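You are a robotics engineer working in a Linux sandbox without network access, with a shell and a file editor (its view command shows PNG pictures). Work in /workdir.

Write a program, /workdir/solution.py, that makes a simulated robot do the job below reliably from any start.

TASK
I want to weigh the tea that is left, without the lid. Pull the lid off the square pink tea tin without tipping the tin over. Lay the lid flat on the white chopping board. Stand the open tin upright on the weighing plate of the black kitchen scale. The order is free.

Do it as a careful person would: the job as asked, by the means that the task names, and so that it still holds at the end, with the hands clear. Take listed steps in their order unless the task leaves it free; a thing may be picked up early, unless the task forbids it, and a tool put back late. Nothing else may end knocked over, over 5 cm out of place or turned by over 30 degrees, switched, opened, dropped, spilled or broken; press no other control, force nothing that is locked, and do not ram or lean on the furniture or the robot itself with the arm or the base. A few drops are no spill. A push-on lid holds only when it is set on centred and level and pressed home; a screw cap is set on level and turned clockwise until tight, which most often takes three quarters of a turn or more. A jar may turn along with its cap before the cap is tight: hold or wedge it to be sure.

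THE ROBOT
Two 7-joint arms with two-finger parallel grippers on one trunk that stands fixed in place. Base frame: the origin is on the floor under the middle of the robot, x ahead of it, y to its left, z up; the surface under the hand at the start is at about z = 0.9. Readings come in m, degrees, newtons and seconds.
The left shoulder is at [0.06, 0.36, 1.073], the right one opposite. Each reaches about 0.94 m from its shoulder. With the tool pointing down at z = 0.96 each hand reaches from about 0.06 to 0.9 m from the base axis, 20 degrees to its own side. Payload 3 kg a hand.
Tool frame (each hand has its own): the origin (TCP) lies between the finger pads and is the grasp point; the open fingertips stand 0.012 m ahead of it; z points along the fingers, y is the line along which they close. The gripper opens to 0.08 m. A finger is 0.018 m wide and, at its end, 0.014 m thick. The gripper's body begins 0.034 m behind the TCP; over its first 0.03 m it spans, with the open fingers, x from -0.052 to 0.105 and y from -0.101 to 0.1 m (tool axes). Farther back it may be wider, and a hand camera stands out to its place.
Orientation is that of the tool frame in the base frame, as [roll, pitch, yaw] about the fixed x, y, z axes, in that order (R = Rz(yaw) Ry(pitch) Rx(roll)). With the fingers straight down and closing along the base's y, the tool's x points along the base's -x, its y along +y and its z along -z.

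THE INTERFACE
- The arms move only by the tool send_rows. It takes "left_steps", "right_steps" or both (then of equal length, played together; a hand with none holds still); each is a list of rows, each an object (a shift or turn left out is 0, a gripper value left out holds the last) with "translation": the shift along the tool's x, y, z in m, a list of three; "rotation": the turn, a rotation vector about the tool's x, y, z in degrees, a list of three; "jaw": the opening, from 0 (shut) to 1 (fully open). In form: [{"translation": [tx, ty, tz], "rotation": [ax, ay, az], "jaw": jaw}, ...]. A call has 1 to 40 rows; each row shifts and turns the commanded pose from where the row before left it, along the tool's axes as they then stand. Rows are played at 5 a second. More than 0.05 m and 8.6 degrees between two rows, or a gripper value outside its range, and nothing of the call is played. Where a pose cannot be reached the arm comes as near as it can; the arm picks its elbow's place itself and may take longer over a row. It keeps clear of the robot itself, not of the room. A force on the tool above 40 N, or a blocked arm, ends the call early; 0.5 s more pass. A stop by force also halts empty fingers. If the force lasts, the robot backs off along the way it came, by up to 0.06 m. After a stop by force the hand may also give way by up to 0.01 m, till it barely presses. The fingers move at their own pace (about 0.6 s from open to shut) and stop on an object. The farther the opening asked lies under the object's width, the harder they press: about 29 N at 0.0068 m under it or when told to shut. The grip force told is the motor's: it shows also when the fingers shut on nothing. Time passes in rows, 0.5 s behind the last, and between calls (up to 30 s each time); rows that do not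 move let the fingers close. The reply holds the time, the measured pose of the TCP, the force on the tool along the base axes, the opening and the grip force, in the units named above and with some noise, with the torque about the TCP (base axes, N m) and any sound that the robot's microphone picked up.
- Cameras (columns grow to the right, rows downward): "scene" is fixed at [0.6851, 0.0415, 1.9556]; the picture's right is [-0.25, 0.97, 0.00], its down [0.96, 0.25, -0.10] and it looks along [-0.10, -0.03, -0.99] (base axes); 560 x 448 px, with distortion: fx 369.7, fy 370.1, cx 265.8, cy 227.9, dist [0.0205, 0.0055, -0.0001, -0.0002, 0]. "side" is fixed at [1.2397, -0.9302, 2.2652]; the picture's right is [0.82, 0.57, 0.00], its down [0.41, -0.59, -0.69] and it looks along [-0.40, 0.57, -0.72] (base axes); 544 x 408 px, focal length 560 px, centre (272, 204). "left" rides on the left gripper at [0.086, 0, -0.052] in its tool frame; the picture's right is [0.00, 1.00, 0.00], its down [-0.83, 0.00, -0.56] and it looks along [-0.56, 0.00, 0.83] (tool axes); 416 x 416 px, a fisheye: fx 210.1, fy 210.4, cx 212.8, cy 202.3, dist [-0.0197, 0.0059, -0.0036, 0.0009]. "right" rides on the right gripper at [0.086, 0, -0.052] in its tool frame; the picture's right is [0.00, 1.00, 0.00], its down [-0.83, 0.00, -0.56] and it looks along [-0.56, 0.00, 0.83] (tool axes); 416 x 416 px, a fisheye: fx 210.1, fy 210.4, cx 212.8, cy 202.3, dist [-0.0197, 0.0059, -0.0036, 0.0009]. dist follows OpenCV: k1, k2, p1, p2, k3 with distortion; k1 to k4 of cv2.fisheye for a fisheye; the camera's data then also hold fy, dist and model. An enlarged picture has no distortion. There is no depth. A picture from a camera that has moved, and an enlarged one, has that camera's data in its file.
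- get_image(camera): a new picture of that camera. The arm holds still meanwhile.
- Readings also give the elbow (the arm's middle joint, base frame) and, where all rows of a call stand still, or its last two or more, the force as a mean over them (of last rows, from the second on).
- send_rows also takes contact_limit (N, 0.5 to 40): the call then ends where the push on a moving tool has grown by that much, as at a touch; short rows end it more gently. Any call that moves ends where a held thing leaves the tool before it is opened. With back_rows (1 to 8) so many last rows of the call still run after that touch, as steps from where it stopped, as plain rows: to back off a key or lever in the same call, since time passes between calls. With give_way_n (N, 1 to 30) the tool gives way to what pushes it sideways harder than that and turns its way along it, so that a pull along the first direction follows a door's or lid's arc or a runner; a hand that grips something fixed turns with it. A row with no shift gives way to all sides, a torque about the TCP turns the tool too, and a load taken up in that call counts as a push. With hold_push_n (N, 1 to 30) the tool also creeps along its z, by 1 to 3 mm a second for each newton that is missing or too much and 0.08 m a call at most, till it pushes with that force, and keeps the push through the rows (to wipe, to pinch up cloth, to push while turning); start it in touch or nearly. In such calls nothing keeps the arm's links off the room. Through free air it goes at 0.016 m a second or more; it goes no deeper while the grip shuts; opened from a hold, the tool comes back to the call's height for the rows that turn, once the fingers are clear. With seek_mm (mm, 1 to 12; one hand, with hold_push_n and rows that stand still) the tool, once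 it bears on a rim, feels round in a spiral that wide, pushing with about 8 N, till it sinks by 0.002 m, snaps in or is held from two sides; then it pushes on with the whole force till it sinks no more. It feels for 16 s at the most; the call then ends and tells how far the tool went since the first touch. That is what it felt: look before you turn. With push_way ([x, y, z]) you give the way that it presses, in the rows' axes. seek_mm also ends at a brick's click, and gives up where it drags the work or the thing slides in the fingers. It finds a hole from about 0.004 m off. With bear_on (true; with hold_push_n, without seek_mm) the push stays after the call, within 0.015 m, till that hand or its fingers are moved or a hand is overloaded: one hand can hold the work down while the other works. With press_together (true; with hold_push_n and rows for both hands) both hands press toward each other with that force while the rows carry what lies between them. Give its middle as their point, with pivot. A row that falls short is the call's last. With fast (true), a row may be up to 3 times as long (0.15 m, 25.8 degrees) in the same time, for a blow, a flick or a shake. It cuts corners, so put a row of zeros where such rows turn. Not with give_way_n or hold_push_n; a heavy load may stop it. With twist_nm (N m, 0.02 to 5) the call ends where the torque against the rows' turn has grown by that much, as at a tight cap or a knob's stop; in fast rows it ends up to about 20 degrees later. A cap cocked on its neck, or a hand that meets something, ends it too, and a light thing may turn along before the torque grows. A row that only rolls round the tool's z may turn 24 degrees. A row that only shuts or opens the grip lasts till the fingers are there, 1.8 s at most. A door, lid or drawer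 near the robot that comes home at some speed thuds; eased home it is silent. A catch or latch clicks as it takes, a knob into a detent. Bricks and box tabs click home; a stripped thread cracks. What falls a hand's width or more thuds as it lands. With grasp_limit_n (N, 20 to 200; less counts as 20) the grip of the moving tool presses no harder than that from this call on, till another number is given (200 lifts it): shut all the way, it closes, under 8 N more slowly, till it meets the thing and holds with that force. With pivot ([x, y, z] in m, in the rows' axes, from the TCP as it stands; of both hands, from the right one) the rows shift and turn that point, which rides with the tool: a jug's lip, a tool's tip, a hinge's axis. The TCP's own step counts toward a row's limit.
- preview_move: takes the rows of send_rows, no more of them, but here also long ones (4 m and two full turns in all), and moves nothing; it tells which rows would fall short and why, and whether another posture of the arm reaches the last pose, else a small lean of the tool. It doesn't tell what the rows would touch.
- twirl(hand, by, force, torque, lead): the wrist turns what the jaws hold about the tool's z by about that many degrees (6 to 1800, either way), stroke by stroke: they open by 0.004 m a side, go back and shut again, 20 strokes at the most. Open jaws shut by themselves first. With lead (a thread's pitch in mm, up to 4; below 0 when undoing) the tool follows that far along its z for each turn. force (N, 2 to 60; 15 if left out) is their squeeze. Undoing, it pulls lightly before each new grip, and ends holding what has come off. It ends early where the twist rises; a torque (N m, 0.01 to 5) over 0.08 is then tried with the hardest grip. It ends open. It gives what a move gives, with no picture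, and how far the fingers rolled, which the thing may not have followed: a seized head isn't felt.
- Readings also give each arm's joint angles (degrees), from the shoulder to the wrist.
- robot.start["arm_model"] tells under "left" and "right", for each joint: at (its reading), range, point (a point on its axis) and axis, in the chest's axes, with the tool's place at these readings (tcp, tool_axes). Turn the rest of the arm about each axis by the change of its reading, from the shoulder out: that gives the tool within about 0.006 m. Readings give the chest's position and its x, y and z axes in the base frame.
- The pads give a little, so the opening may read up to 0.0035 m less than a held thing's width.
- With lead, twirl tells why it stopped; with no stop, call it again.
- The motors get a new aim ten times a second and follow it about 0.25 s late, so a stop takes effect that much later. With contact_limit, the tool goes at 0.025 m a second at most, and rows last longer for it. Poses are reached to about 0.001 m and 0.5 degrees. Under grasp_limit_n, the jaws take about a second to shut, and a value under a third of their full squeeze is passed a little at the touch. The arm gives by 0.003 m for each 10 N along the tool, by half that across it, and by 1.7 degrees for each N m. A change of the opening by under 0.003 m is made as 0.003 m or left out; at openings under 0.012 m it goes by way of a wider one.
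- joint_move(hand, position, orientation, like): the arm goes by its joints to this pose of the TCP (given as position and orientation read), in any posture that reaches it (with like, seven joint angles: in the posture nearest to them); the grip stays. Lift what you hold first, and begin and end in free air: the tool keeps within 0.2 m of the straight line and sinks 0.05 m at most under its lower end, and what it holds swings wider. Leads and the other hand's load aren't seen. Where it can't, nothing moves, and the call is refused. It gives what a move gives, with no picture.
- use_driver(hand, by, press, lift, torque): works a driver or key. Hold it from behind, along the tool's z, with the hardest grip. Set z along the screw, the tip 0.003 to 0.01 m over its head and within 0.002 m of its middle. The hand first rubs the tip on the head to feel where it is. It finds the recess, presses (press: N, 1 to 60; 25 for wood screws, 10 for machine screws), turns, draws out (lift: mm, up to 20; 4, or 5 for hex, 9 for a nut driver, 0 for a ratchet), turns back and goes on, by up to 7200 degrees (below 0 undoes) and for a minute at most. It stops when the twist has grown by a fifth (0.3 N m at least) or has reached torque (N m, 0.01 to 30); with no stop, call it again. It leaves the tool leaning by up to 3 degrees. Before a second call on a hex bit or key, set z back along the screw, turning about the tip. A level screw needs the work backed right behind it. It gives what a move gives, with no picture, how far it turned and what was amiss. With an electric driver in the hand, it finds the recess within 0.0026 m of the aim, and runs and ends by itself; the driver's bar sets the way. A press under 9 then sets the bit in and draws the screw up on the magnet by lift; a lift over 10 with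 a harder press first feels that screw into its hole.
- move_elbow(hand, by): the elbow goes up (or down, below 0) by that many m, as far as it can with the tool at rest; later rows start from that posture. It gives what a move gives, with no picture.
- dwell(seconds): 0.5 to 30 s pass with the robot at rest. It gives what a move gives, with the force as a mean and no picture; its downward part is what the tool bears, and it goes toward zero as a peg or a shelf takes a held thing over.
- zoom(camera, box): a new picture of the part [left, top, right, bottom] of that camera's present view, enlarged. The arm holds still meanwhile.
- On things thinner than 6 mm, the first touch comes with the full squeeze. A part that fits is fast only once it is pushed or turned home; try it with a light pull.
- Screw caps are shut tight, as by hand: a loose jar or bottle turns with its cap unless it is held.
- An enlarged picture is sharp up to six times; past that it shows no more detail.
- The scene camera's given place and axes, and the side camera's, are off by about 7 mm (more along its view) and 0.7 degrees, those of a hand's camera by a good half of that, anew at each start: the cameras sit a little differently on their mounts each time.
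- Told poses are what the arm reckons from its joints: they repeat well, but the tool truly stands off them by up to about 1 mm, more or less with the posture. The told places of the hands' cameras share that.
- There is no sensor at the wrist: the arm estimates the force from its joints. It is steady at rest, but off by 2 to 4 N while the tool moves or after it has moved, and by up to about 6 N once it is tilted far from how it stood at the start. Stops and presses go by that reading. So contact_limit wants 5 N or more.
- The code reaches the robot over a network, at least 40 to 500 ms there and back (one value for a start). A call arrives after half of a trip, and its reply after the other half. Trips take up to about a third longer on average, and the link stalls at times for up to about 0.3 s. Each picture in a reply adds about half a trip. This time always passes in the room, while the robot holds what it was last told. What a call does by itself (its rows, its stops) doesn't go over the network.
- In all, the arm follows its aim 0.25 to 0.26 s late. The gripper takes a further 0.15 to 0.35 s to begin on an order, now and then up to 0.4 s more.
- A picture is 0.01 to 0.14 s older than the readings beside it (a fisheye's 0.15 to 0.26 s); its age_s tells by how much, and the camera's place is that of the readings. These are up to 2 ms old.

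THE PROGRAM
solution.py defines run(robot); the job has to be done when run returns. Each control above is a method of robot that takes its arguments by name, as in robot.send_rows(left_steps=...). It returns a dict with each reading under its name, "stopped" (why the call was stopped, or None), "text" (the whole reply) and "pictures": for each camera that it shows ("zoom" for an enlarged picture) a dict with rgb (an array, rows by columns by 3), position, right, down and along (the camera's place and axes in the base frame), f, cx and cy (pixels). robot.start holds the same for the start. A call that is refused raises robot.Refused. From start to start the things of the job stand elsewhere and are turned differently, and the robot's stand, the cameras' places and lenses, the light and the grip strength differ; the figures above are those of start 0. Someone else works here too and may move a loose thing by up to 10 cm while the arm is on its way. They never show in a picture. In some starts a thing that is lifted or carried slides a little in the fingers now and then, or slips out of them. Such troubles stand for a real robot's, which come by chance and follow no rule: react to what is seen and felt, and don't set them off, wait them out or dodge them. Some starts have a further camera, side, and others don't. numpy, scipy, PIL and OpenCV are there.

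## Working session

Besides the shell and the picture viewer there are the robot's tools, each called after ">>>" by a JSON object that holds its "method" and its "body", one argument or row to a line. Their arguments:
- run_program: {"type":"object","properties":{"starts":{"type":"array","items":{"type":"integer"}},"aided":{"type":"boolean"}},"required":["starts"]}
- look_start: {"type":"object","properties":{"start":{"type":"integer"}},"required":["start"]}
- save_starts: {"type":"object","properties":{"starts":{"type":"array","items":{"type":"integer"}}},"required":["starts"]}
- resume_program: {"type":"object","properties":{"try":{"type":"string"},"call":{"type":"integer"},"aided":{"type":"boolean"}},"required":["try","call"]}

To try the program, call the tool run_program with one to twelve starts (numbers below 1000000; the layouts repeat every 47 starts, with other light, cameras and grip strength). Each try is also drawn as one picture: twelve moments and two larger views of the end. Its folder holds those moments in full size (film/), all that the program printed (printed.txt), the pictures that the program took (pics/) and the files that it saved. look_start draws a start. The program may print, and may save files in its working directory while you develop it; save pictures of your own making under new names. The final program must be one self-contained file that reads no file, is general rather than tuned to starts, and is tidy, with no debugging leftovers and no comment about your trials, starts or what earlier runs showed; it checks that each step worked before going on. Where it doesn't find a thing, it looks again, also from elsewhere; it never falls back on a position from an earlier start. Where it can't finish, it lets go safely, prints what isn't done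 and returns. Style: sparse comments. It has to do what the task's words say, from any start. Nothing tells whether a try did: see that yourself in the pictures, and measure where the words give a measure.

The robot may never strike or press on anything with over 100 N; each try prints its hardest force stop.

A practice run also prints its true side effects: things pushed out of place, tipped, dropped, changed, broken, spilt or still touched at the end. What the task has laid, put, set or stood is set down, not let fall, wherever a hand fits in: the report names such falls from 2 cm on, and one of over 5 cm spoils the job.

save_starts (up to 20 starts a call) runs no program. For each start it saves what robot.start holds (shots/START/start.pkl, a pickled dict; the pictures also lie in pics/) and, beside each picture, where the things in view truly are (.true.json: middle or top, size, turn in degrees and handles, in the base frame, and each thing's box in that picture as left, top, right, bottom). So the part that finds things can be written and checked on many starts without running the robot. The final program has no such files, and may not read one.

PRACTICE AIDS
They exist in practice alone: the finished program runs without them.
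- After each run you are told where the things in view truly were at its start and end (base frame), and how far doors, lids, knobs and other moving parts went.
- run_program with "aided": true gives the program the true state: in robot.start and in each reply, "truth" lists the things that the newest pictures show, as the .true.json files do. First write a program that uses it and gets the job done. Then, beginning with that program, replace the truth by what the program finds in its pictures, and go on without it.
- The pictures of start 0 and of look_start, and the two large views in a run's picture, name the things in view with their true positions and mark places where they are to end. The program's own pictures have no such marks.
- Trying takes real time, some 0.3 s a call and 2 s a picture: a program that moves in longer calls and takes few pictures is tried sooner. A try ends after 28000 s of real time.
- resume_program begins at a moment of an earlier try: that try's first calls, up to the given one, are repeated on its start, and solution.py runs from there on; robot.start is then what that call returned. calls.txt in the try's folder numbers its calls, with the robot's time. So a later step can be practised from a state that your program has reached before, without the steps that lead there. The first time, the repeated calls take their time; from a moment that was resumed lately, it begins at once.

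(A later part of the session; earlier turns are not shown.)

View /workdir/dev/c.png

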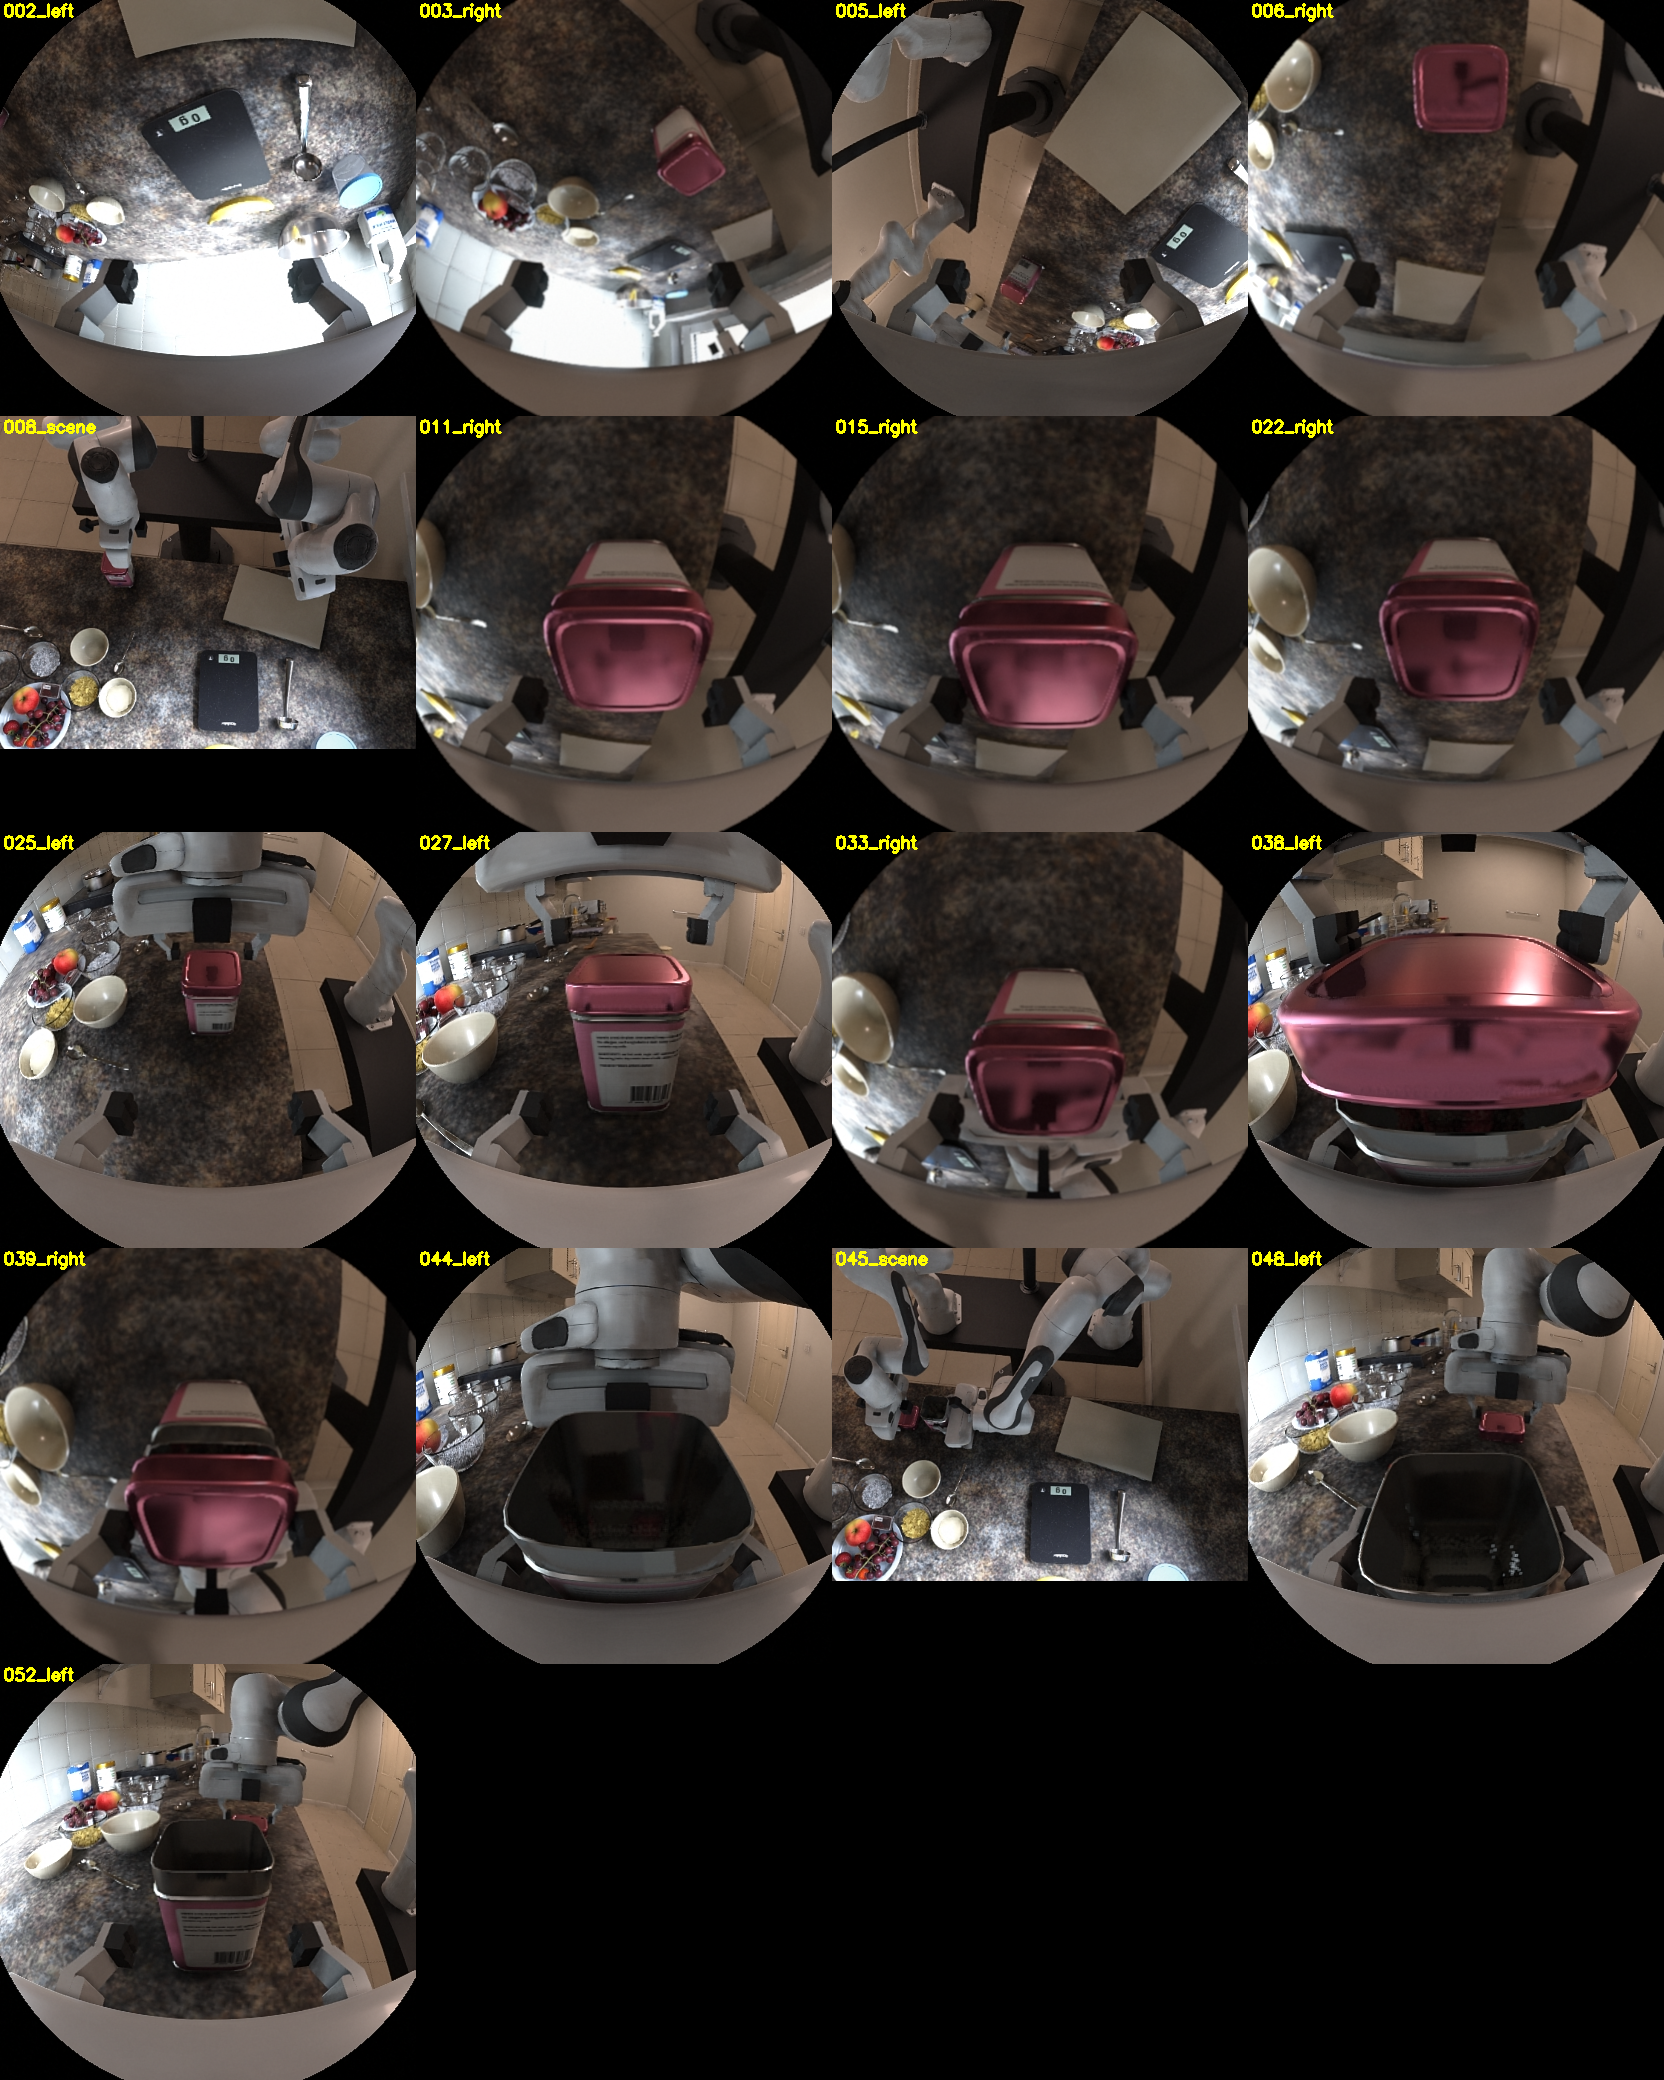

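>>> {"method": "run_program", "body": {
  "starts": [7,8,9,10,11,12,13,14,15,16,17,19],
  "aided": true
}}

```text
start 7: the program ran to its end; ended at 65 s after 44 calls; force stops 0; side effects: tea tin/cap is still touched; picture: runs/011_start7/film.png
truly, at the start (base frame, m): tea tin middle [0.614, -0.409, 0.956], turned -122.0 degrees; lid middle [0.614, -0.409, 1.007], turned -122.0 degrees; chopping board top [0.556, 0.117, 0.912], turned -89.0 degrees; kitchen scale pan top [0.858, 0.201, 0.918], turned -86.0 degrees; chopping board middle [0.556, 0.117, 0.906], turned -89.0 degrees; kitchen scale tare button middle [0.758, 0.139, 0.919], slid to -0.0 (shut 0.0, open 0.002); spoon middle [0.732, -0.465, 0.909], turned 85.0 degrees; deep china bowl middle [0.768, -0.212, 0.926], turned -90.0 degrees; teaspoon middle [0.768, -0.115, 0.907], turned -10.0 degrees; glass sugar bowl middle [0.82, -0.338, 0.926], turned -90.0 degrees; kitchen scale middle [0.84, 0.2, 0.909], turned -86.0 degrees
truly, at the end (base frame, m): tea tin middle [0.576, -0.061, 0.956], turned -87.0 degrees; lid middle [0.556, -0.32, 0.909], turned -89.0 degrees; chopping board top [0.555, 0.125, 0.912], turned -88.0 degrees; kitchen scale pan top [0.858, 0.201, 0.918], turned -86.0 degrees; chopping board middle [0.555, 0.125, 0.906], turned -88.0 degrees; spoon middle [0.732, -0.465, 0.909], turned 85.0 degrees; top counter drawer middle [0.682, -0.4, 0.771], slid to 0.0 (shut 0.0, open 0.475); kitchen scale tare button middle [0.758, 0.139, 0.919], slid to -0.0 (shut 0.0, open 0.002); deep china bowl middle [0.768, -0.212, 0.926], turned -90.0 degrees; glass sugar bowl middle [0.82, -0.338, 0.926], turned -90.0 degrees; teaspoon middle [0.768, -0.115, 0.907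], turned -10.0 degrees; fluted glass bowl middle [0.859, -0.443, 0.928], turned -90.0 degrees; second counter drawer middle [0.682, -0.4, 0.629], slid to 0.0 (shut 0.0, open 0.475); kitchen scale middle [0.84, 0.2, 0.909], turned -86.0 degrees; saffron box middle [0.896, -0.298, 0.925], turned -92.0 degrees; saffron box lid middle [0.897, -0.299, 0.93], turned -92.0 degrees
truly, parts that move: kitchen scale tare button slides from 0 (shut) to 2 (open) mm: -0 at the start, -0 to -0 on the way, -0 at the end; top counter drawer slides from 0 (shut) to 475 (open) mm: 0 at the start, 0 to 0 on the way, 0 at the end; second counter drawer slides from 0 (shut) to 475 (open) mm: 0 at the start, 0 to 0 on the way, 0 at the end
STOP tin slipped

start 8: the program ran to its end; ended at 129 s after 83 calls; force stops 0; side effects: none; picture: runs/011_start8/film.png
truly, at the start (base frame, m): tea tin middle [0.61, -0.373, 0.956], turned -152.0 degrees; lid middle [0.61, -0.373, 1.007], turned -152.0 degrees; chopping board top [0.609, 0.155, 0.912], turned -71.0 degrees; kitchen scale pan top [0.908, 0.151, 0.918], turned -86.0 degrees; chopping board middle [0.609, 0.155, 0.906], turned -71.0 degrees; kitchen scale tare button middle [0.808, 0.089, 0.919], slid to -0.0 (shut 0.0, open 0.002); kitchen scale middle [0.89, 0.15, 0.909], turned -86.0 degrees
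truly, at the end (base frame, m): tea tin middle [0.891, 0.036, 0.968], turned -148.0 degrees; lid middle [0.599, 0.108, 0.921], turned 180.0 degrees; chopping board top [0.609, 0.155, 0.912], turned -71.0 degrees; kitchen scale pan top [0.908, 0.151, 0.918], turned -86.0 degrees; kitchen scale tare button middle [0.808, 0.089, 0.919], slid to -0.0 (shut 0.0, open 0.002); kitchen scale middle [0.89, 0.15, 0.909], turned -86.0 degrees; chopping board middle [0.609, 0.155, 0.906], turned -71.0 degrees; ladle middle [0.88, 0.315, 0.93], turned -2.0 degrees; banana middle [1.062, 0.15, 0.919], turned -90.0 degrees; teaspoon middle [0.818, -0.165, 0.907], turned -10.0 degrees; cream china bowl middle [0.945, -0.156, 0.919], turned -90.0 degrees; food tub lid middle [1.02, 0.425, 0.97], turned -90.0 degrees; food tub middle [1.02, 0.425, 0.935], turned -90.0 degrees; deep china bowl middle [0.818, -0.262, 0.926], turned -90.0 degrees; spoon middle [0.782, -0.515, 0.909], turned 85.0 degrees; smoked glass bowl middle [0.939, -0.258, 0.926], turned -90.0 degrees
truly, parts that move: kitchen scale tare button slides from 0 (shut) to 2 (open) mm: -0 at the start, -0 to -0 on the way, -0 at the end; top counter drawer slides from 0 (shut) to 475 (open) mm: 0 at the start, 0 to 0 on the way, 0 at the end; second counter drawer slides from 0 (shut) to 475 (open) mm: 0 at the start, 0 to 0 on the way, 0 at the end; baking cupboard door turns from 0 (shut) to 108 (open) degrees: 0 at the start, 0 to 0 on the way, 0 at the end

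start 9: the program ran to its end; ended at 17 s after 15 calls; force stops 0; side effects: none; picture: runs/011_start9/film.png
truly, at the start (base frame, m): tea tin middle [0.44, -0.16, 0.956], turned 154.0 degrees; lid middle [0.44, -0.16, 1.007], turned 154.0 degrees; chopping board top [0.53, 0.07, 0.912], turned -90.0 degrees; kitchen scale pan top [0.808, 0.151, 0.918], turned -86.0 degrees; chopping board middle [0.53, 0.07, 0.906], turned -90.0 degrees; kitchen scale tare button middle [0.708, 0.089, 0.919], slid to -0.0 (shut 0.0, open 0.002); kitchen scale middle [0.79, 0.15, 0.909], turned -86.0 degrees; ladle middle [0.78, 0.315, 0.93], turned -2.0 degrees; deep china bowl middle [0.718, -0.262, 0.926], turned -90.0 degrees; teaspoon middle [0.718, -0.165, 0.907], turned -10.0 degrees; food tub lid middle [0.92, 0.425, 0.97], turned -90.0 degrees; glass sugar bowl middle [0.77, -0.389, 0.926], turned -90.0 degrees; spoon middle [0.682, -0.515, 0.909], turned 85.0 degrees
truly, at the end (base frame, m): tea tin middle [0.504, -0.191, 0.956], turned 172.0 degrees; lid middle [0.504, -0.191, 1.007], turned 172.0 degrees; chopping board top [0.53, 0.07, 0.912], turned -90.0 degrees; kitchen scale pan top [0.808, 0.151, 0.918], turned -86.0 degrees; deep china bowl middle [0.718, -0.262, 0.926], turned -90.0 degrees; teaspoon middle [0.718, -0.165, 0.907], turned -10.0 degrees; chopping board middle [0.53, 0.07, 0.906], turned -90.0 degrees; glass sugar bowl middle [0.77, -0.389, 0.926], turned -90.0 degrees; smoked glass bowl middle [0.839, -0.259, 0.926], turned -90.0 degrees; cream china bowl middle [0.845, -0.157, 0.919], turned -90.0 degrees; spoon middle [0.682, -0.515, 0.909], turned 85.0 degrees; kitchen scale tare button middle [0.708, 0.089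, 0.919], slid to -0.0 (shut 0.0, open 0.002); saffron box lid middle [0.847, -0.349, 0.93], turned -92.0 degrees; saffron box middle [0.846, -0.348, 0.925], turned -92.0 degrees; top counter drawer middle [0.632, -0.45, 0.771], slid to 0.0 (shut 0.0, open 0.475); grape middle [0.878, -0.312, 0.927], turned -90.0 degrees
truly, parts that move: kitchen scale tare button slides from 0 (shut) to 2 (open) mm: -0 at the start, -0 to -0 on the way, -0 at the end; top counter drawer slides from 0 (shut) to 475 (open) mm: 0 at the start, 0 to 0 on the way, 0 at the end
STOP lost closed tin

start 10: the program ran to its end; ended at 150 s after 83 calls; force stops 0; side effects: none; picture: runs/011_start10/film.png
truly, at the start (base frame, m): tea tin middle [0.545, -0.406, 0.956], turned 47.0 degrees; lid middle [0.545, -0.406, 1.007], turned 47.0 degrees; chopping board top [0.58, 0.07, 0.912], turned -90.0 degrees; kitchen scale pan top [0.858, 0.151, 0.918], turned -86.0 degrees; chopping board middle [0.58, 0.07, 0.906], turned -90.0 degrees; kitchen scale tare button middle [0.758, 0.089, 0.919], slid to -0.0 (shut 0.0, open 0.002); spoon middle [0.732, -0.515, 0.909], turned 85.0 degrees; kitchen scale middle [0.84, 0.15, 0.909], turned -86.0 degrees; teaspoon middle [0.768, -0.165, 0.907], turned -10.0 degrees; deep china bowl middle [0.768, -0.262, 0.926], turned -90.0 degrees
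truly, at the end (base frame, m): tea tin middle [0.859, 0.038, 0.968], turned 129.0 degrees; lid middle [0.571, 0.022, 0.921], turned 89.0 degrees; chopping board top [0.58, 0.07, 0.912], turned -90.0 degrees; kitchen scale pan top [0.858, 0.151, 0.918], turned -86.0 degrees; kitchen scale tare button middle [0.758, 0.089, 0.919], slid to -0.0 (shut 0.0, open 0.002); kitchen scale middle [0.84, 0.15, 0.909], turned -86.0 degrees; ladle middle [0.83, 0.315, 0.93], turned -2.0 degrees; chopping board middle [0.58, 0.07, 0.906], turned -90.0 degrees; banana middle [1.012, 0.15, 0.919], turned -90.0 degrees; teaspoon middle [0.768, -0.165, 0.907], turned -10.0 degrees; cream china bowl middle [0.895, -0.157, 0.919], turned -90.0 degrees; deep china bowl middle [0.768, -0.262, 0.926], turned -90.0 degrees; food tub lid middle [0.97, 0.425, 0.97], turned -90.0 degrees; food tub middle [0.97, 0.425, 0.935], turned -90.0 degrees; spoon middle [0.732, -0.515, 0.909], turned 85.0 degrees; glass sugar bowl middle [0.82, -0.389, 0.926], turned -90.0 degrees
truly, parts that move: kitchen scale tare button slides from 0 (shut) to 2 (open) mm: -0 at the start, -0 to -0 on the way, -0 at the end; top counter drawer slides from 0 (shut) to 475 (open) mm: 0 at the start, 0 to 0 on the way, 0 at the end

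start 11: the program ran to its end; ended at 84 s after 49 calls; force stops 0; side effects: tea tin/cap is still touched; picture: runs/011_start11/film.png
truly, at the start (base frame, m): tea tin middle [0.638, -0.41, 0.956], turned -157.0 degrees; lid middle [0.638, -0.41, 1.007], turned -157.0 degrees; chopping board top [0.628, 0.052, 0.912], turned -94.0 degrees; kitchen scale pan top [0.908, 0.151, 0.918], turned -86.0 degrees; chopping board middle [0.628, 0.052, 0.906], turned -94.0 degrees; kitchen scale tare button middle [0.808, 0.089, 0.919], slid to -0.0 (shut 0.0, open 0.002)
truly, at the end (base frame, m): tea tin middle [0.722, 0.15, 0.968], turned -146.0 degrees; lid middle [0.628, -0.338, 0.909], turned -179.0 degrees; chopping board top [0.628, 0.052, 0.912], turned -94.0 degrees; kitchen scale pan top [0.908, 0.151, 0.918], turned -86.0 degrees; chopping board middle [0.628, 0.052, 0.906], turned -94.0 degrees; spoon middle [0.782, -0.515, 0.909], turned 85.0 degrees; kitchen scale tare button middle [0.808, 0.089, 0.919], slid to -0.0 (shut 0.0, open 0.002); deep china bowl middle [0.818, -0.262, 0.926], turned -90.0 degrees; glass sugar bowl middle [0.87, -0.389, 0.926], turned -90.0 degrees; kitchen scale middle [0.89, 0.15, 0.909], turned -86.0 degrees; ladle middle [0.88, 0.315, 0.93], turned -2.0 degrees; teaspoon middle [0.818, -0.165, 0.907], turned -10.0 degrees; fluted glass bowl middle [0.908, -0.494, 0.928], turned -90.0 degrees; saffron box middle [0.946, -0.348, 0.925], turned -92.0 degrees; saffron box lid middle [0.947, -0.349, 0.93], turned -92.0 degrees; smoked glass bowl middle [0.939, -0.259, 0.926], turned -90.0 degrees
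truly, parts that move: kitchen scale tare button slides from 0 (shut) to 2 (open) mm: -0 at the start, -0 to -0 on the way, -0 at the end; top counter drawer slides from 0 (shut) to 475 (open) mm: 0 at the start, 0 to 0 on the way, 0 at the end
STOP tin slipped

start 12: the program ran to its end; ended at 123 s after 83 calls; force stops 0; side effects: none; picture: runs/011_start12/film.png
truly, at the start (base frame, m): tea tin middle [0.559, -0.112, 0.956], turned -61.0 degrees; lid middle [0.559, -0.112, 1.007], turned -61.0 degrees; chopping board top [0.553, 0.262, 0.912], turned -67.0 degrees; kitchen scale pan top [0.858, 0.201, 0.918], turned -86.0 degrees; chopping board middle [0.553, 0.262, 0.906], turned -67.0 degrees; deep china bowl middle [0.768, -0.212, 0.926], turned -90.0 degrees; spoon middle [0.732, -0.465, 0.909], turned 85.0 degrees; glass sugar bowl middle [0.82, -0.339, 0.926], turned -90.0 degrees; kitchen scale tare button middle [0.758, 0.139, 0.919], slid to -0.0 (shut 0.0, open 0.002); teaspoon middle [0.768, -0.115, 0.907], turned -10.0 degrees; ladle middle [0.83, 0.365, 0.93], turned -2.0 degrees; kitchen scale middle [0.84, 0.2, 0.909], turned -86.0 degrees; saffron box lid middle [0.897, -0.299, 0.93], turned -92.0 degrees
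truly, at the end (base frame, m): tea tin middle [0.861, 0.088, 0.968], turned -47.0 degrees; lid middle [0.544, 0.213, 0.921], turned -90.0 degrees; chopping board top [0.553, 0.262, 0.912], turned -67.0 degrees; kitchen scale pan top [0.858, 0.201, 0.918], turned -86.0 degrees; kitchen scale tare button middle [0.758, 0.139, 0.919], slid to -0.0 (shut 0.0, open 0.002); kitchen scale middle [0.84, 0.2, 0.909], turned -86.0 degrees; ladle middle [0.83, 0.365, 0.93], turned -2.0 degrees; chopping board middle [0.553, 0.262, 0.906], turned -67.0 degrees; banana middle [1.012, 0.2, 0.919], turned -90.0 degrees; teaspoon middle [0.768, -0.115, 0.907], turned -10.0 degrees; cream china bowl middle [0.895, -0.107, 0.919], turned -90.0 degrees; deep china bowl middle [0.768, -0.212, 0.926], turned -90.0 degrees; spoon middle [0.732, -0.465, 0.909], turned 85.0 degrees; food tub lid middle [0.97, 0.475, 0.97], turned -90.0 degrees; food tub middle [0.97, 0.475, 0.935], turned -90.0 degrees; glass sugar bowl middle [0.82, -0.339, 0.926], turned -90.0 degrees
truly, parts that move: kitchen scale tare button slides from 0 (shut) to 2 (open) mm: -0 at the start, -0 to -0 on the way, -0 at the end; top counter drawer slides from 0 (shut) to 475 (open) mm: 0 at the start, 0 to 0 on the way, 0 at the end; second counter drawer slides from 0 (shut) to 475 (open) mm: 0 at the start, 0 to 0 on the way, 0 at the end; baking cupboard door turns from 0 (shut) to 108 (open) degrees: 0 at the start, 0 to 0 on the way, 0 at the end

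start 13: the program ran to its end; ended at 124 s after 83 calls; force stops 0; side effects: none; picture: runs/011_start13/film.png
truly, at the start (base frame, m): tea tin middle [0.516, -0.227, 0.956], turned 22.0 degrees; lid middle [0.516, -0.227, 1.007], turned 22.0 degrees; chopping board top [0.496, 0.196, 0.912], turned -72.0 degrees; kitchen scale pan top [0.808, 0.201, 0.918], turned -86.0 degrees; chopping board middle [0.496, 0.196, 0.906], turned -72.0 degrees; deep china bowl middle [0.718, -0.212, 0.926], turned -90.0 degrees; spoon middle [0.682, -0.465, 0.909], turned 85.0 degrees; kitchen scale tare button middle [0.708, 0.139, 0.919], slid to -0.0 (shut 0.0, open 0.002); glass sugar bowl middle [0.77, -0.339, 0.926], turned -90.0 degrees; teaspoon middle [0.718, -0.115, 0.907], turned -10.0 degrees; fluted glass bowl middle [0.809, -0.444, 0.928], turned -90.0 degrees
truly, at the end (base frame, m): tea tin middle [0.928, 0.201, 0.968], turned 65.0 degrees; lid middle [0.487, 0.149, 0.921], turned 0.0 degrees; chopping board top [0.496, 0.196, 0.912], turned -72.0 degrees; kitchen scale pan top [0.808, 0.201, 0.918], turned -86.0 degrees; ladle middle [0.78, 0.365, 0.93], turned -2.0 degrees; kitchen scale middle [0.79, 0.2, 0.909], turned -86.0 degrees; banana middle [0.989, 0.199, 0.919], turned -88.0 degrees; kitchen scale tare button middle [0.708, 0.139, 0.919], slid to -0.0 (shut 0.0, open 0.002); food tub lid middle [0.92, 0.475, 0.97], turned -90.0 degrees; food tub middle [0.92, 0.475, 0.935], turned -90.0 degrees; steel mixing bowl middle [1.1, 0.37, 0.95], turned -90.0 degrees; deep china bowl middle [0.718, -0.212, 0.926], turned -90.0 degrees; spoon middle [0.682, -0.465, 0.909], turned 85.0 degrees; glass sugar bowl middle [0.77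, -0.339, 0.926], turned -90.0 degrees; chopping board middle [0.496, 0.196, 0.906], turned -72.0 degrees; teaspoon middle [0.718, -0.115, 0.907], turned -10.0 degrees
truly, parts that move: kitchen scale tare button slides from 0 (shut) to 2 (open) mm: -0 at the start, -0 to -0 on the way, -0 at the end

start 14: the program ran to its end; ended at 112 s after 82 calls; force stops 0; side effects: tea tin tipped; picture: runs/011_start14/film.png
truly, at the start (base frame, m): tea tin middle [0.625, -0.424, 0.956], turned 143.0 degrees; lid middle [0.625, -0.424, 1.007], turned 143.0 degrees; chopping board top [0.543, 0.113, 0.912], turned 111.0 degrees; kitchen scale pan top [0.858, 0.201, 0.918], turned -86.0 degrees; chopping board middle [0.543, 0.113, 0.906], turned 111.0 degrees; spoon middle [0.732, -0.465, 0.909], turned 85.0 degrees; kitchen scale tare button middle [0.758, 0.139, 0.919], slid to -0.0 (shut 0.0, open 0.002); deep china bowl middle [0.768, -0.212, 0.926], turned -90.0 degrees; glass sugar bowl middle [0.82, -0.338, 0.926], turned -90.0 degrees; fluted glass bowl middle [0.859, -0.443, 0.928], turned -90.0 degrees; top counter drawer middle [0.682, -0.4, 0.771], slid to 0.0 (shut 0.0, open 0.475); kitchen scale middle [0.84, 0.2, 0.909], turned -86.0 degrees; teaspoon middle [0.768, -0.115, 0.907], turned -10.0 degrees; saffron box lid middle [0.897, -0.299, 0.93], turned -92.0 degrees; saffron box middle [0.896, -0.298, 0.925], turned -92.0 degrees
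truly, at the end (base frame, m): tea tin middle [0.907, 0.032, 0.937], turned -150.0 degrees; lid middle [0.539, -0.26, 0.909], turned 179.0 degrees; chopping board top [0.543, 0.113, 0.912], turned 111.0 degrees; kitchen scale pan top [0.858, 0.201, 0.918], turned -86.0 degrees; kitchen scale tare button middle [0.758, 0.139, 0.919], slid to -0.0 (shut 0.0, open 0.002); kitchen scale middle [0.84, 0.2, 0.909], turned -86.0 degrees; ladle middle [0.83, 0.365, 0.93], turned -2.0 degrees; banana middle [1.012, 0.2, 0.919], turned -90.0 degrees; chopping board middle [0.543, 0.113, 0.906], turned 111.0 degrees; teaspoon middle [0.768, -0.115, 0.907], turned -10.0 degrees; cream china bowl middle [0.895, -0.106, 0.919], turned -90.0 degrees; food tub lid middle [0.97, 0.475, 0.97], turned -90.0 degrees; deep china bowl middle [0.768, -0.212, 0.926], turned -90.0 degrees; spoon middle [0.732, -0.465, 0.909], turned 85.0 degrees; food tub middle [0.97, 0.475, 0.935], turned -90.0 degrees; glass sugar bowl middle [0.82, -0.338, 0.926], turned -90.0 degrees
truly, parts that move: kitchen scale tare button slides from 0 (shut) to 2 (open) mm: -0 at the start, -0 to -0 on the way, -0 at the end; top counter drawer slides from 0 (shut) to 475 (open) mm: 0 at the start, 0 to 0 on the way, 0 at the end
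MOVED tilt 110.4 tea tin [0.86  0.099 0.973] [0.907 0.032 0.937] -150.0 L [0.8015, 0.1584, 0.9889] R [0.5001, -0.3, 1.1499]

start 15: the program ran to its end; ended at 59 s after 49 calls; force stops 0; side effects: tea tin/cap is still touched; picture: runs/011_start15/film.png
truly, at the start (base frame, m): tea tin middle [0.613, -0.238, 0.956], turned 173.0 degrees; lid middle [0.613, -0.238, 1.007], turned 173.0 degrees; chopping board top [0.578, 0.13, 0.912], turned -95.0 degrees; kitchen scale pan top [0.858, 0.201, 0.918], turned -86.0 degrees; chopping board middle [0.578, 0.13, 0.906], turned -95.0 degrees; kitchen scale tare button middle [0.758, 0.139, 0.919], slid to -0.0 (shut 0.0, open 0.002); deep china bowl middle [0.768, -0.212, 0.926], turned -90.0 degrees; spoon middle [0.732, -0.465, 0.909], turned 85.0 degrees; glass sugar bowl middle [0.82, -0.338, 0.926], turned -90.0 degrees; kitchen scale middle [0.84, 0.2, 0.909], turned -86.0 degrees; teaspoon middle [0.768, -0.115, 0.907], turned -10.0 degrees
truly, at the end (base frame, m): tea tin middle [0.676, 0.194, 0.968], turned -147.0 degrees; lid middle [0.58, -0.32, 0.909], turned 179.0 degrees; chopping board top [0.578, 0.13, 0.912], turned -95.0 degrees; kitchen scale pan top [0.858, 0.201, 0.918], turned -86.0 degrees; chopping board middle [0.578, 0.13, 0.906], turned -95.0 degrees; spoon middle [0.732, -0.465, 0.909], turned 85.0 degrees; kitchen scale tare button middle [0.758, 0.139, 0.919], slid to -0.0 (shut 0.0, open 0.002); deep china bowl middle [0.768, -0.212, 0.926], turned -90.0 degrees; glass sugar bowl middle [0.82, -0.338, 0.926], turned -90.0 degrees; kitchen scale middle [0.84, 0.2, 0.909], turned -86.0 degrees; ladle middle [0.83, 0.365, 0.93], turned -2.0 degrees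; teaspoon middle [0.768, -0.115, 0.907], turned -10.0 degrees; fluted glass bowl middle [0.859, -0.443, 0.928], turned -90.0 degrees; saffron box middle [0.896, -0.298, 0.925], turned -92.0 degrees; saffron box lid middle [0.897, -0.299, 0.93], turned -92.0 degrees; smoked glass bowl middle [0.889, -0.208, 0.926], turned -90.0 degrees
truly, parts that move: kitchen scale tare button slides from 0 (shut) to 2 (open) mm: -0 at the start, -0 to -0 on the way, -0 at the end
STOP tin slipped

start 16: the program ran to its end; ended at 115 s after 83 calls; force stops 0; side effects: none; picture: runs/011_start16/film.png
truly, at the start (base frame, m): tea tin middle [0.462, -0.353, 0.956], turned 44.0 degrees; lid middle [0.462, -0.353, 1.007], turned 44.0 degrees; chopping board top [0.539, 0.192, 0.912], turned -86.0 degrees; kitchen scale pan top [0.808, 0.201, 0.918], turned -86.0 degrees; chopping board middle [0.539, 0.192, 0.906], turned -85.0 degrees; kitchen scale tare button middle [0.708, 0.139, 0.919], slid to -0.0 (shut 0.0, open 0.002); kitchen scale middle [0.79, 0.2, 0.909], turned -86.0 degrees; teaspoon middle [0.718, -0.115, 0.907], turned -10.0 degrees; spoon middle [0.682, -0.465, 0.909], turned 85.0 degrees; deep china bowl middle [0.718, -0.212, 0.926], turned -90.0 degrees; glass sugar bowl middle [0.77, -0.338, 0.926], turned -90.0 degrees; ladle middle [0.78, 0.365, 0.93], turned -2.0 degrees
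truly, at the end (base frame, m): tea tin middle [0.928, 0.199, 0.968], turned 50.0 degrees; lid middle [0.528, 0.144, 0.921], turned 1.0 degrees; chopping board top [0.539, 0.192, 0.912], turned -85.0 degrees; kitchen scale pan top [0.808, 0.201, 0.918], turned -86.0 degrees; ladle middle [0.78, 0.365, 0.93], turned -2.0 degrees; kitchen scale middle [0.79, 0.2, 0.909], turned -86.0 degrees; banana middle [0.991, 0.207, 0.919], turned -82.0 degrees; food tub lid middle [0.92, 0.475, 0.97], turned -90.0 degrees; kitchen scale tare button middle [0.708, 0.139, 0.919], slid to -0.0 (shut 0.0, open 0.002); food tub middle [0.92, 0.475, 0.935], turned -90.0 degrees; steel mixing bowl middle [1.1, 0.37, 0.95], turned -90.0 degrees; deep china bowl middle [0.718, -0.212, 0.926], turned -90.0 degrees; spoon middle [0.682, -0.465, 0.909], turned 85.0 degrees; chopping board middle [0.539, 0.192, 0.906], turned -85.0 degrees; glass sugar bowl middle [0.77, -0.338, 0.926], turned -90.0 degrees; teaspoon middle [0.718, -0.115, 0.907], turned -10.0 degrees
truly, parts that move: kitchen scale tare button slides from 0 (shut) to 2 (open) mm: -0 at the start, -0 to -0 on the way, -0 at the end
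MOVED tilt 113.3 tea tin [0.916 0.198 0.974] [0.928 0.199 0.968] 50.0 L [0.8592, 0.2581, 0.9891] R [0.4999, -0.2997, 1.1508]

start 17: the program ran to its end; ended at 56 s after 36 calls; force stops 0; side effects: tea tin is still touched; tea tin/cap is still touched; picture: runs/011_start17/film.png
truly, at the start (base frame, m): tea tin middle [0.55, -0.207, 0.956], turned -127.0 degrees; lid middle [0.55, -0.207, 1.007], turned -127.0 degrees; chopping board top [0.535, 0.094, 0.912], turned 92.0 degrees; kitchen scale pan top [0.858, 0.151, 0.918], turned -86.0 degrees; chopping board middle [0.535, 0.094, 0.906], turned 92.0 degrees; kitchen scale tare button middle [0.758, 0.089, 0.919], slid to -0.0 (shut 0.0, open 0.002); deep china bowl middle [0.768, -0.262, 0.926], turned -90.0 degrees; kitchen scale middle [0.84, 0.15, 0.909], turned -86.0 degrees; teaspoon middle [0.768, -0.165, 0.907], turned -10.0 degrees; spoon middle [0.732, -0.515, 0.909], turned 85.0 degrees; ladle middle [0.83, 0.315, 0.93], turned -2.0 degrees; glass sugar bowl middle [0.82, -0.389, 0.926], turned -90.0 degrees
truly, at the end (base frame, m): tea tin middle [0.535, -0.199, 0.956], turned -90.0 degrees; lid middle [0.542, -0.348, 0.909], turned -93.0 degrees; chopping board top [0.535, 0.094, 0.912], turned 92.0 degrees; kitchen scale pan top [0.858, 0.151, 0.918], turned -86.0 degrees; deep china bowl middle [0.768, -0.262, 0.926], turned -90.0 degrees; top counter drawer middle [0.682, -0.45, 0.771], slid to 0.0 (shut 0.0, open 0.475); spoon middle [0.732, -0.515, 0.909], turned 85.0 degrees; teaspoon middle [0.768, -0.165, 0.907], turned -10.0 degrees; glass sugar bowl middle [0.82, -0.389, 0.926], turned -90.0 degrees; chopping board middle [0.535, 0.094, 0.906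], turned 92.0 degrees; second counter drawer middle [0.682, -0.45, 0.629], slid to 0.0 (shut 0.0, open 0.475); kitchen scale tare button middle [0.758, 0.089, 0.919], slid to -0.0 (shut 0.0, open 0.002); smoked glass bowl middle [0.889, -0.259, 0.926], turned -90.0 degrees; saffron box middle [0.896, -0.348, 0.925], turned -92.0 degrees; fluted glass bowl middle [0.858, -0.494, 0.928], turned -90.0 degrees; saffron box lid middle [0.897, -0.349, 0.93], turned -92.0 degrees
truly, parts that move: kitchen scale tare button slides from 0 (shut) to 2 (open) mm: -0 at the start, -0 to -0 on the way, -0 at the end; top counter drawer slides from 0 (shut) to 475 (open) mm: 0 at the start, 0 to 0 on the way, 0 at the end; second counter drawer slides from 0 (shut) to 475 (open) mm: 0 at the start, 0 to 0 on the way, 0 at the end
STOP lost lid

start 19: the program ran to its end; ended at 20 s after 15 calls; force stops 0; side effects: none; picture: runs/011_start19/film.png
truly, at the start (base frame, m): tea tin middle [0.526, -0.116, 0.956], turned -30.0 degrees; lid middle [0.526, -0.116, 1.007], turned -30.0 degrees; chopping board top [0.59, 0.218, 0.912], turned -98.0 degrees; kitchen scale pan top [0.858, 0.251, 0.918], turned -86.0 degrees; deep china bowl middle [0.768, -0.162, 0.926], turned -90.0 degrees; spoon middle [0.732, -0.415, 0.909], turned 85.0 degrees; glass sugar bowl middle [0.82, -0.289, 0.926], turned -90.0 degrees; chopping board middle [0.59, 0.218, 0.906], turned -98.0 degrees; fluted glass bowl middle [0.859, -0.394, 0.928], turned -90.0 degrees; teaspoon middle [0.768, -0.065, 0.907], turned -10.0 degrees; saffron box lid middle [0.897, -0.249, 0.93], turned -92.0 degrees; saffron box middle [0.896, -0.248, 0.925], turned -92.0 degrees;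 smoked glass bowl middle [0.889, -0.159, 0.926], turned -90.0 degrees; apple middle [0.93, -0.303, 0.944], turned -90.0 degrees; kitchen scale tare button middle [0.758, 0.189, 0.919], slid to -0.0 (shut 0.0, open 0.002); grape middle [0.935, -0.234, 0.933], turned -90.0 degrees
truly, at the end (base frame, m): tea tin middle [0.587, -0.196, 0.956], turned -2.0 degrees; lid middle [0.587, -0.196, 1.007], turned -2.0 degrees; chopping board top [0.59, 0.218, 0.912], turned -98.0 degrees; kitchen scale pan top [0.858, 0.251, 0.918], turned -86.0 degrees; deep china bowl middle [0.768, -0.162, 0.926], turned -90.0 degrees; spoon middle [0.732, -0.415, 0.909], turned 85.0 degrees; glass sugar bowl middle [0.82, -0.289, 0.926], turned -90.0 degrees; teaspoon middle [0.768, -0.065, 0.907], turned -10.0 degrees; chopping board middle [0.59, 0.218, 0.906], turned -98.0 degrees; top counter drawer middle [0.682, -0.35, 0.771], slid to 0.0 (shut 0.0, open 0.475); smoked glass bowl middle [0.889, -0.159, 0.926], turned -90.0 degrees; saffron box lid middle [0.897, -0.249, 0.93], turned -92.0 degrees; saffron box middle [0.896, -0.248, 0.925], turned -92.0 degrees; fluted glass bowl middle [0.859, -0.394, 0.928], turned -90.0 degrees; grape middle [0.928, -0.212, 0.927], turned -90.0 degrees; cream china bowl middle [0.895, -0.057, 0.919], turned -90.0 degrees
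truly, parts that move: kitchen scale tare button slides from 0 (shut) to 2 (open) mm: -0 at the start, -0 to -0 on the way, -0 at the end; top counter drawer slides from 0 (shut) to 475 (open) mm: 0 at the start, 0 to 0 on the way, 0 at the end
STOP lost closed tin
```

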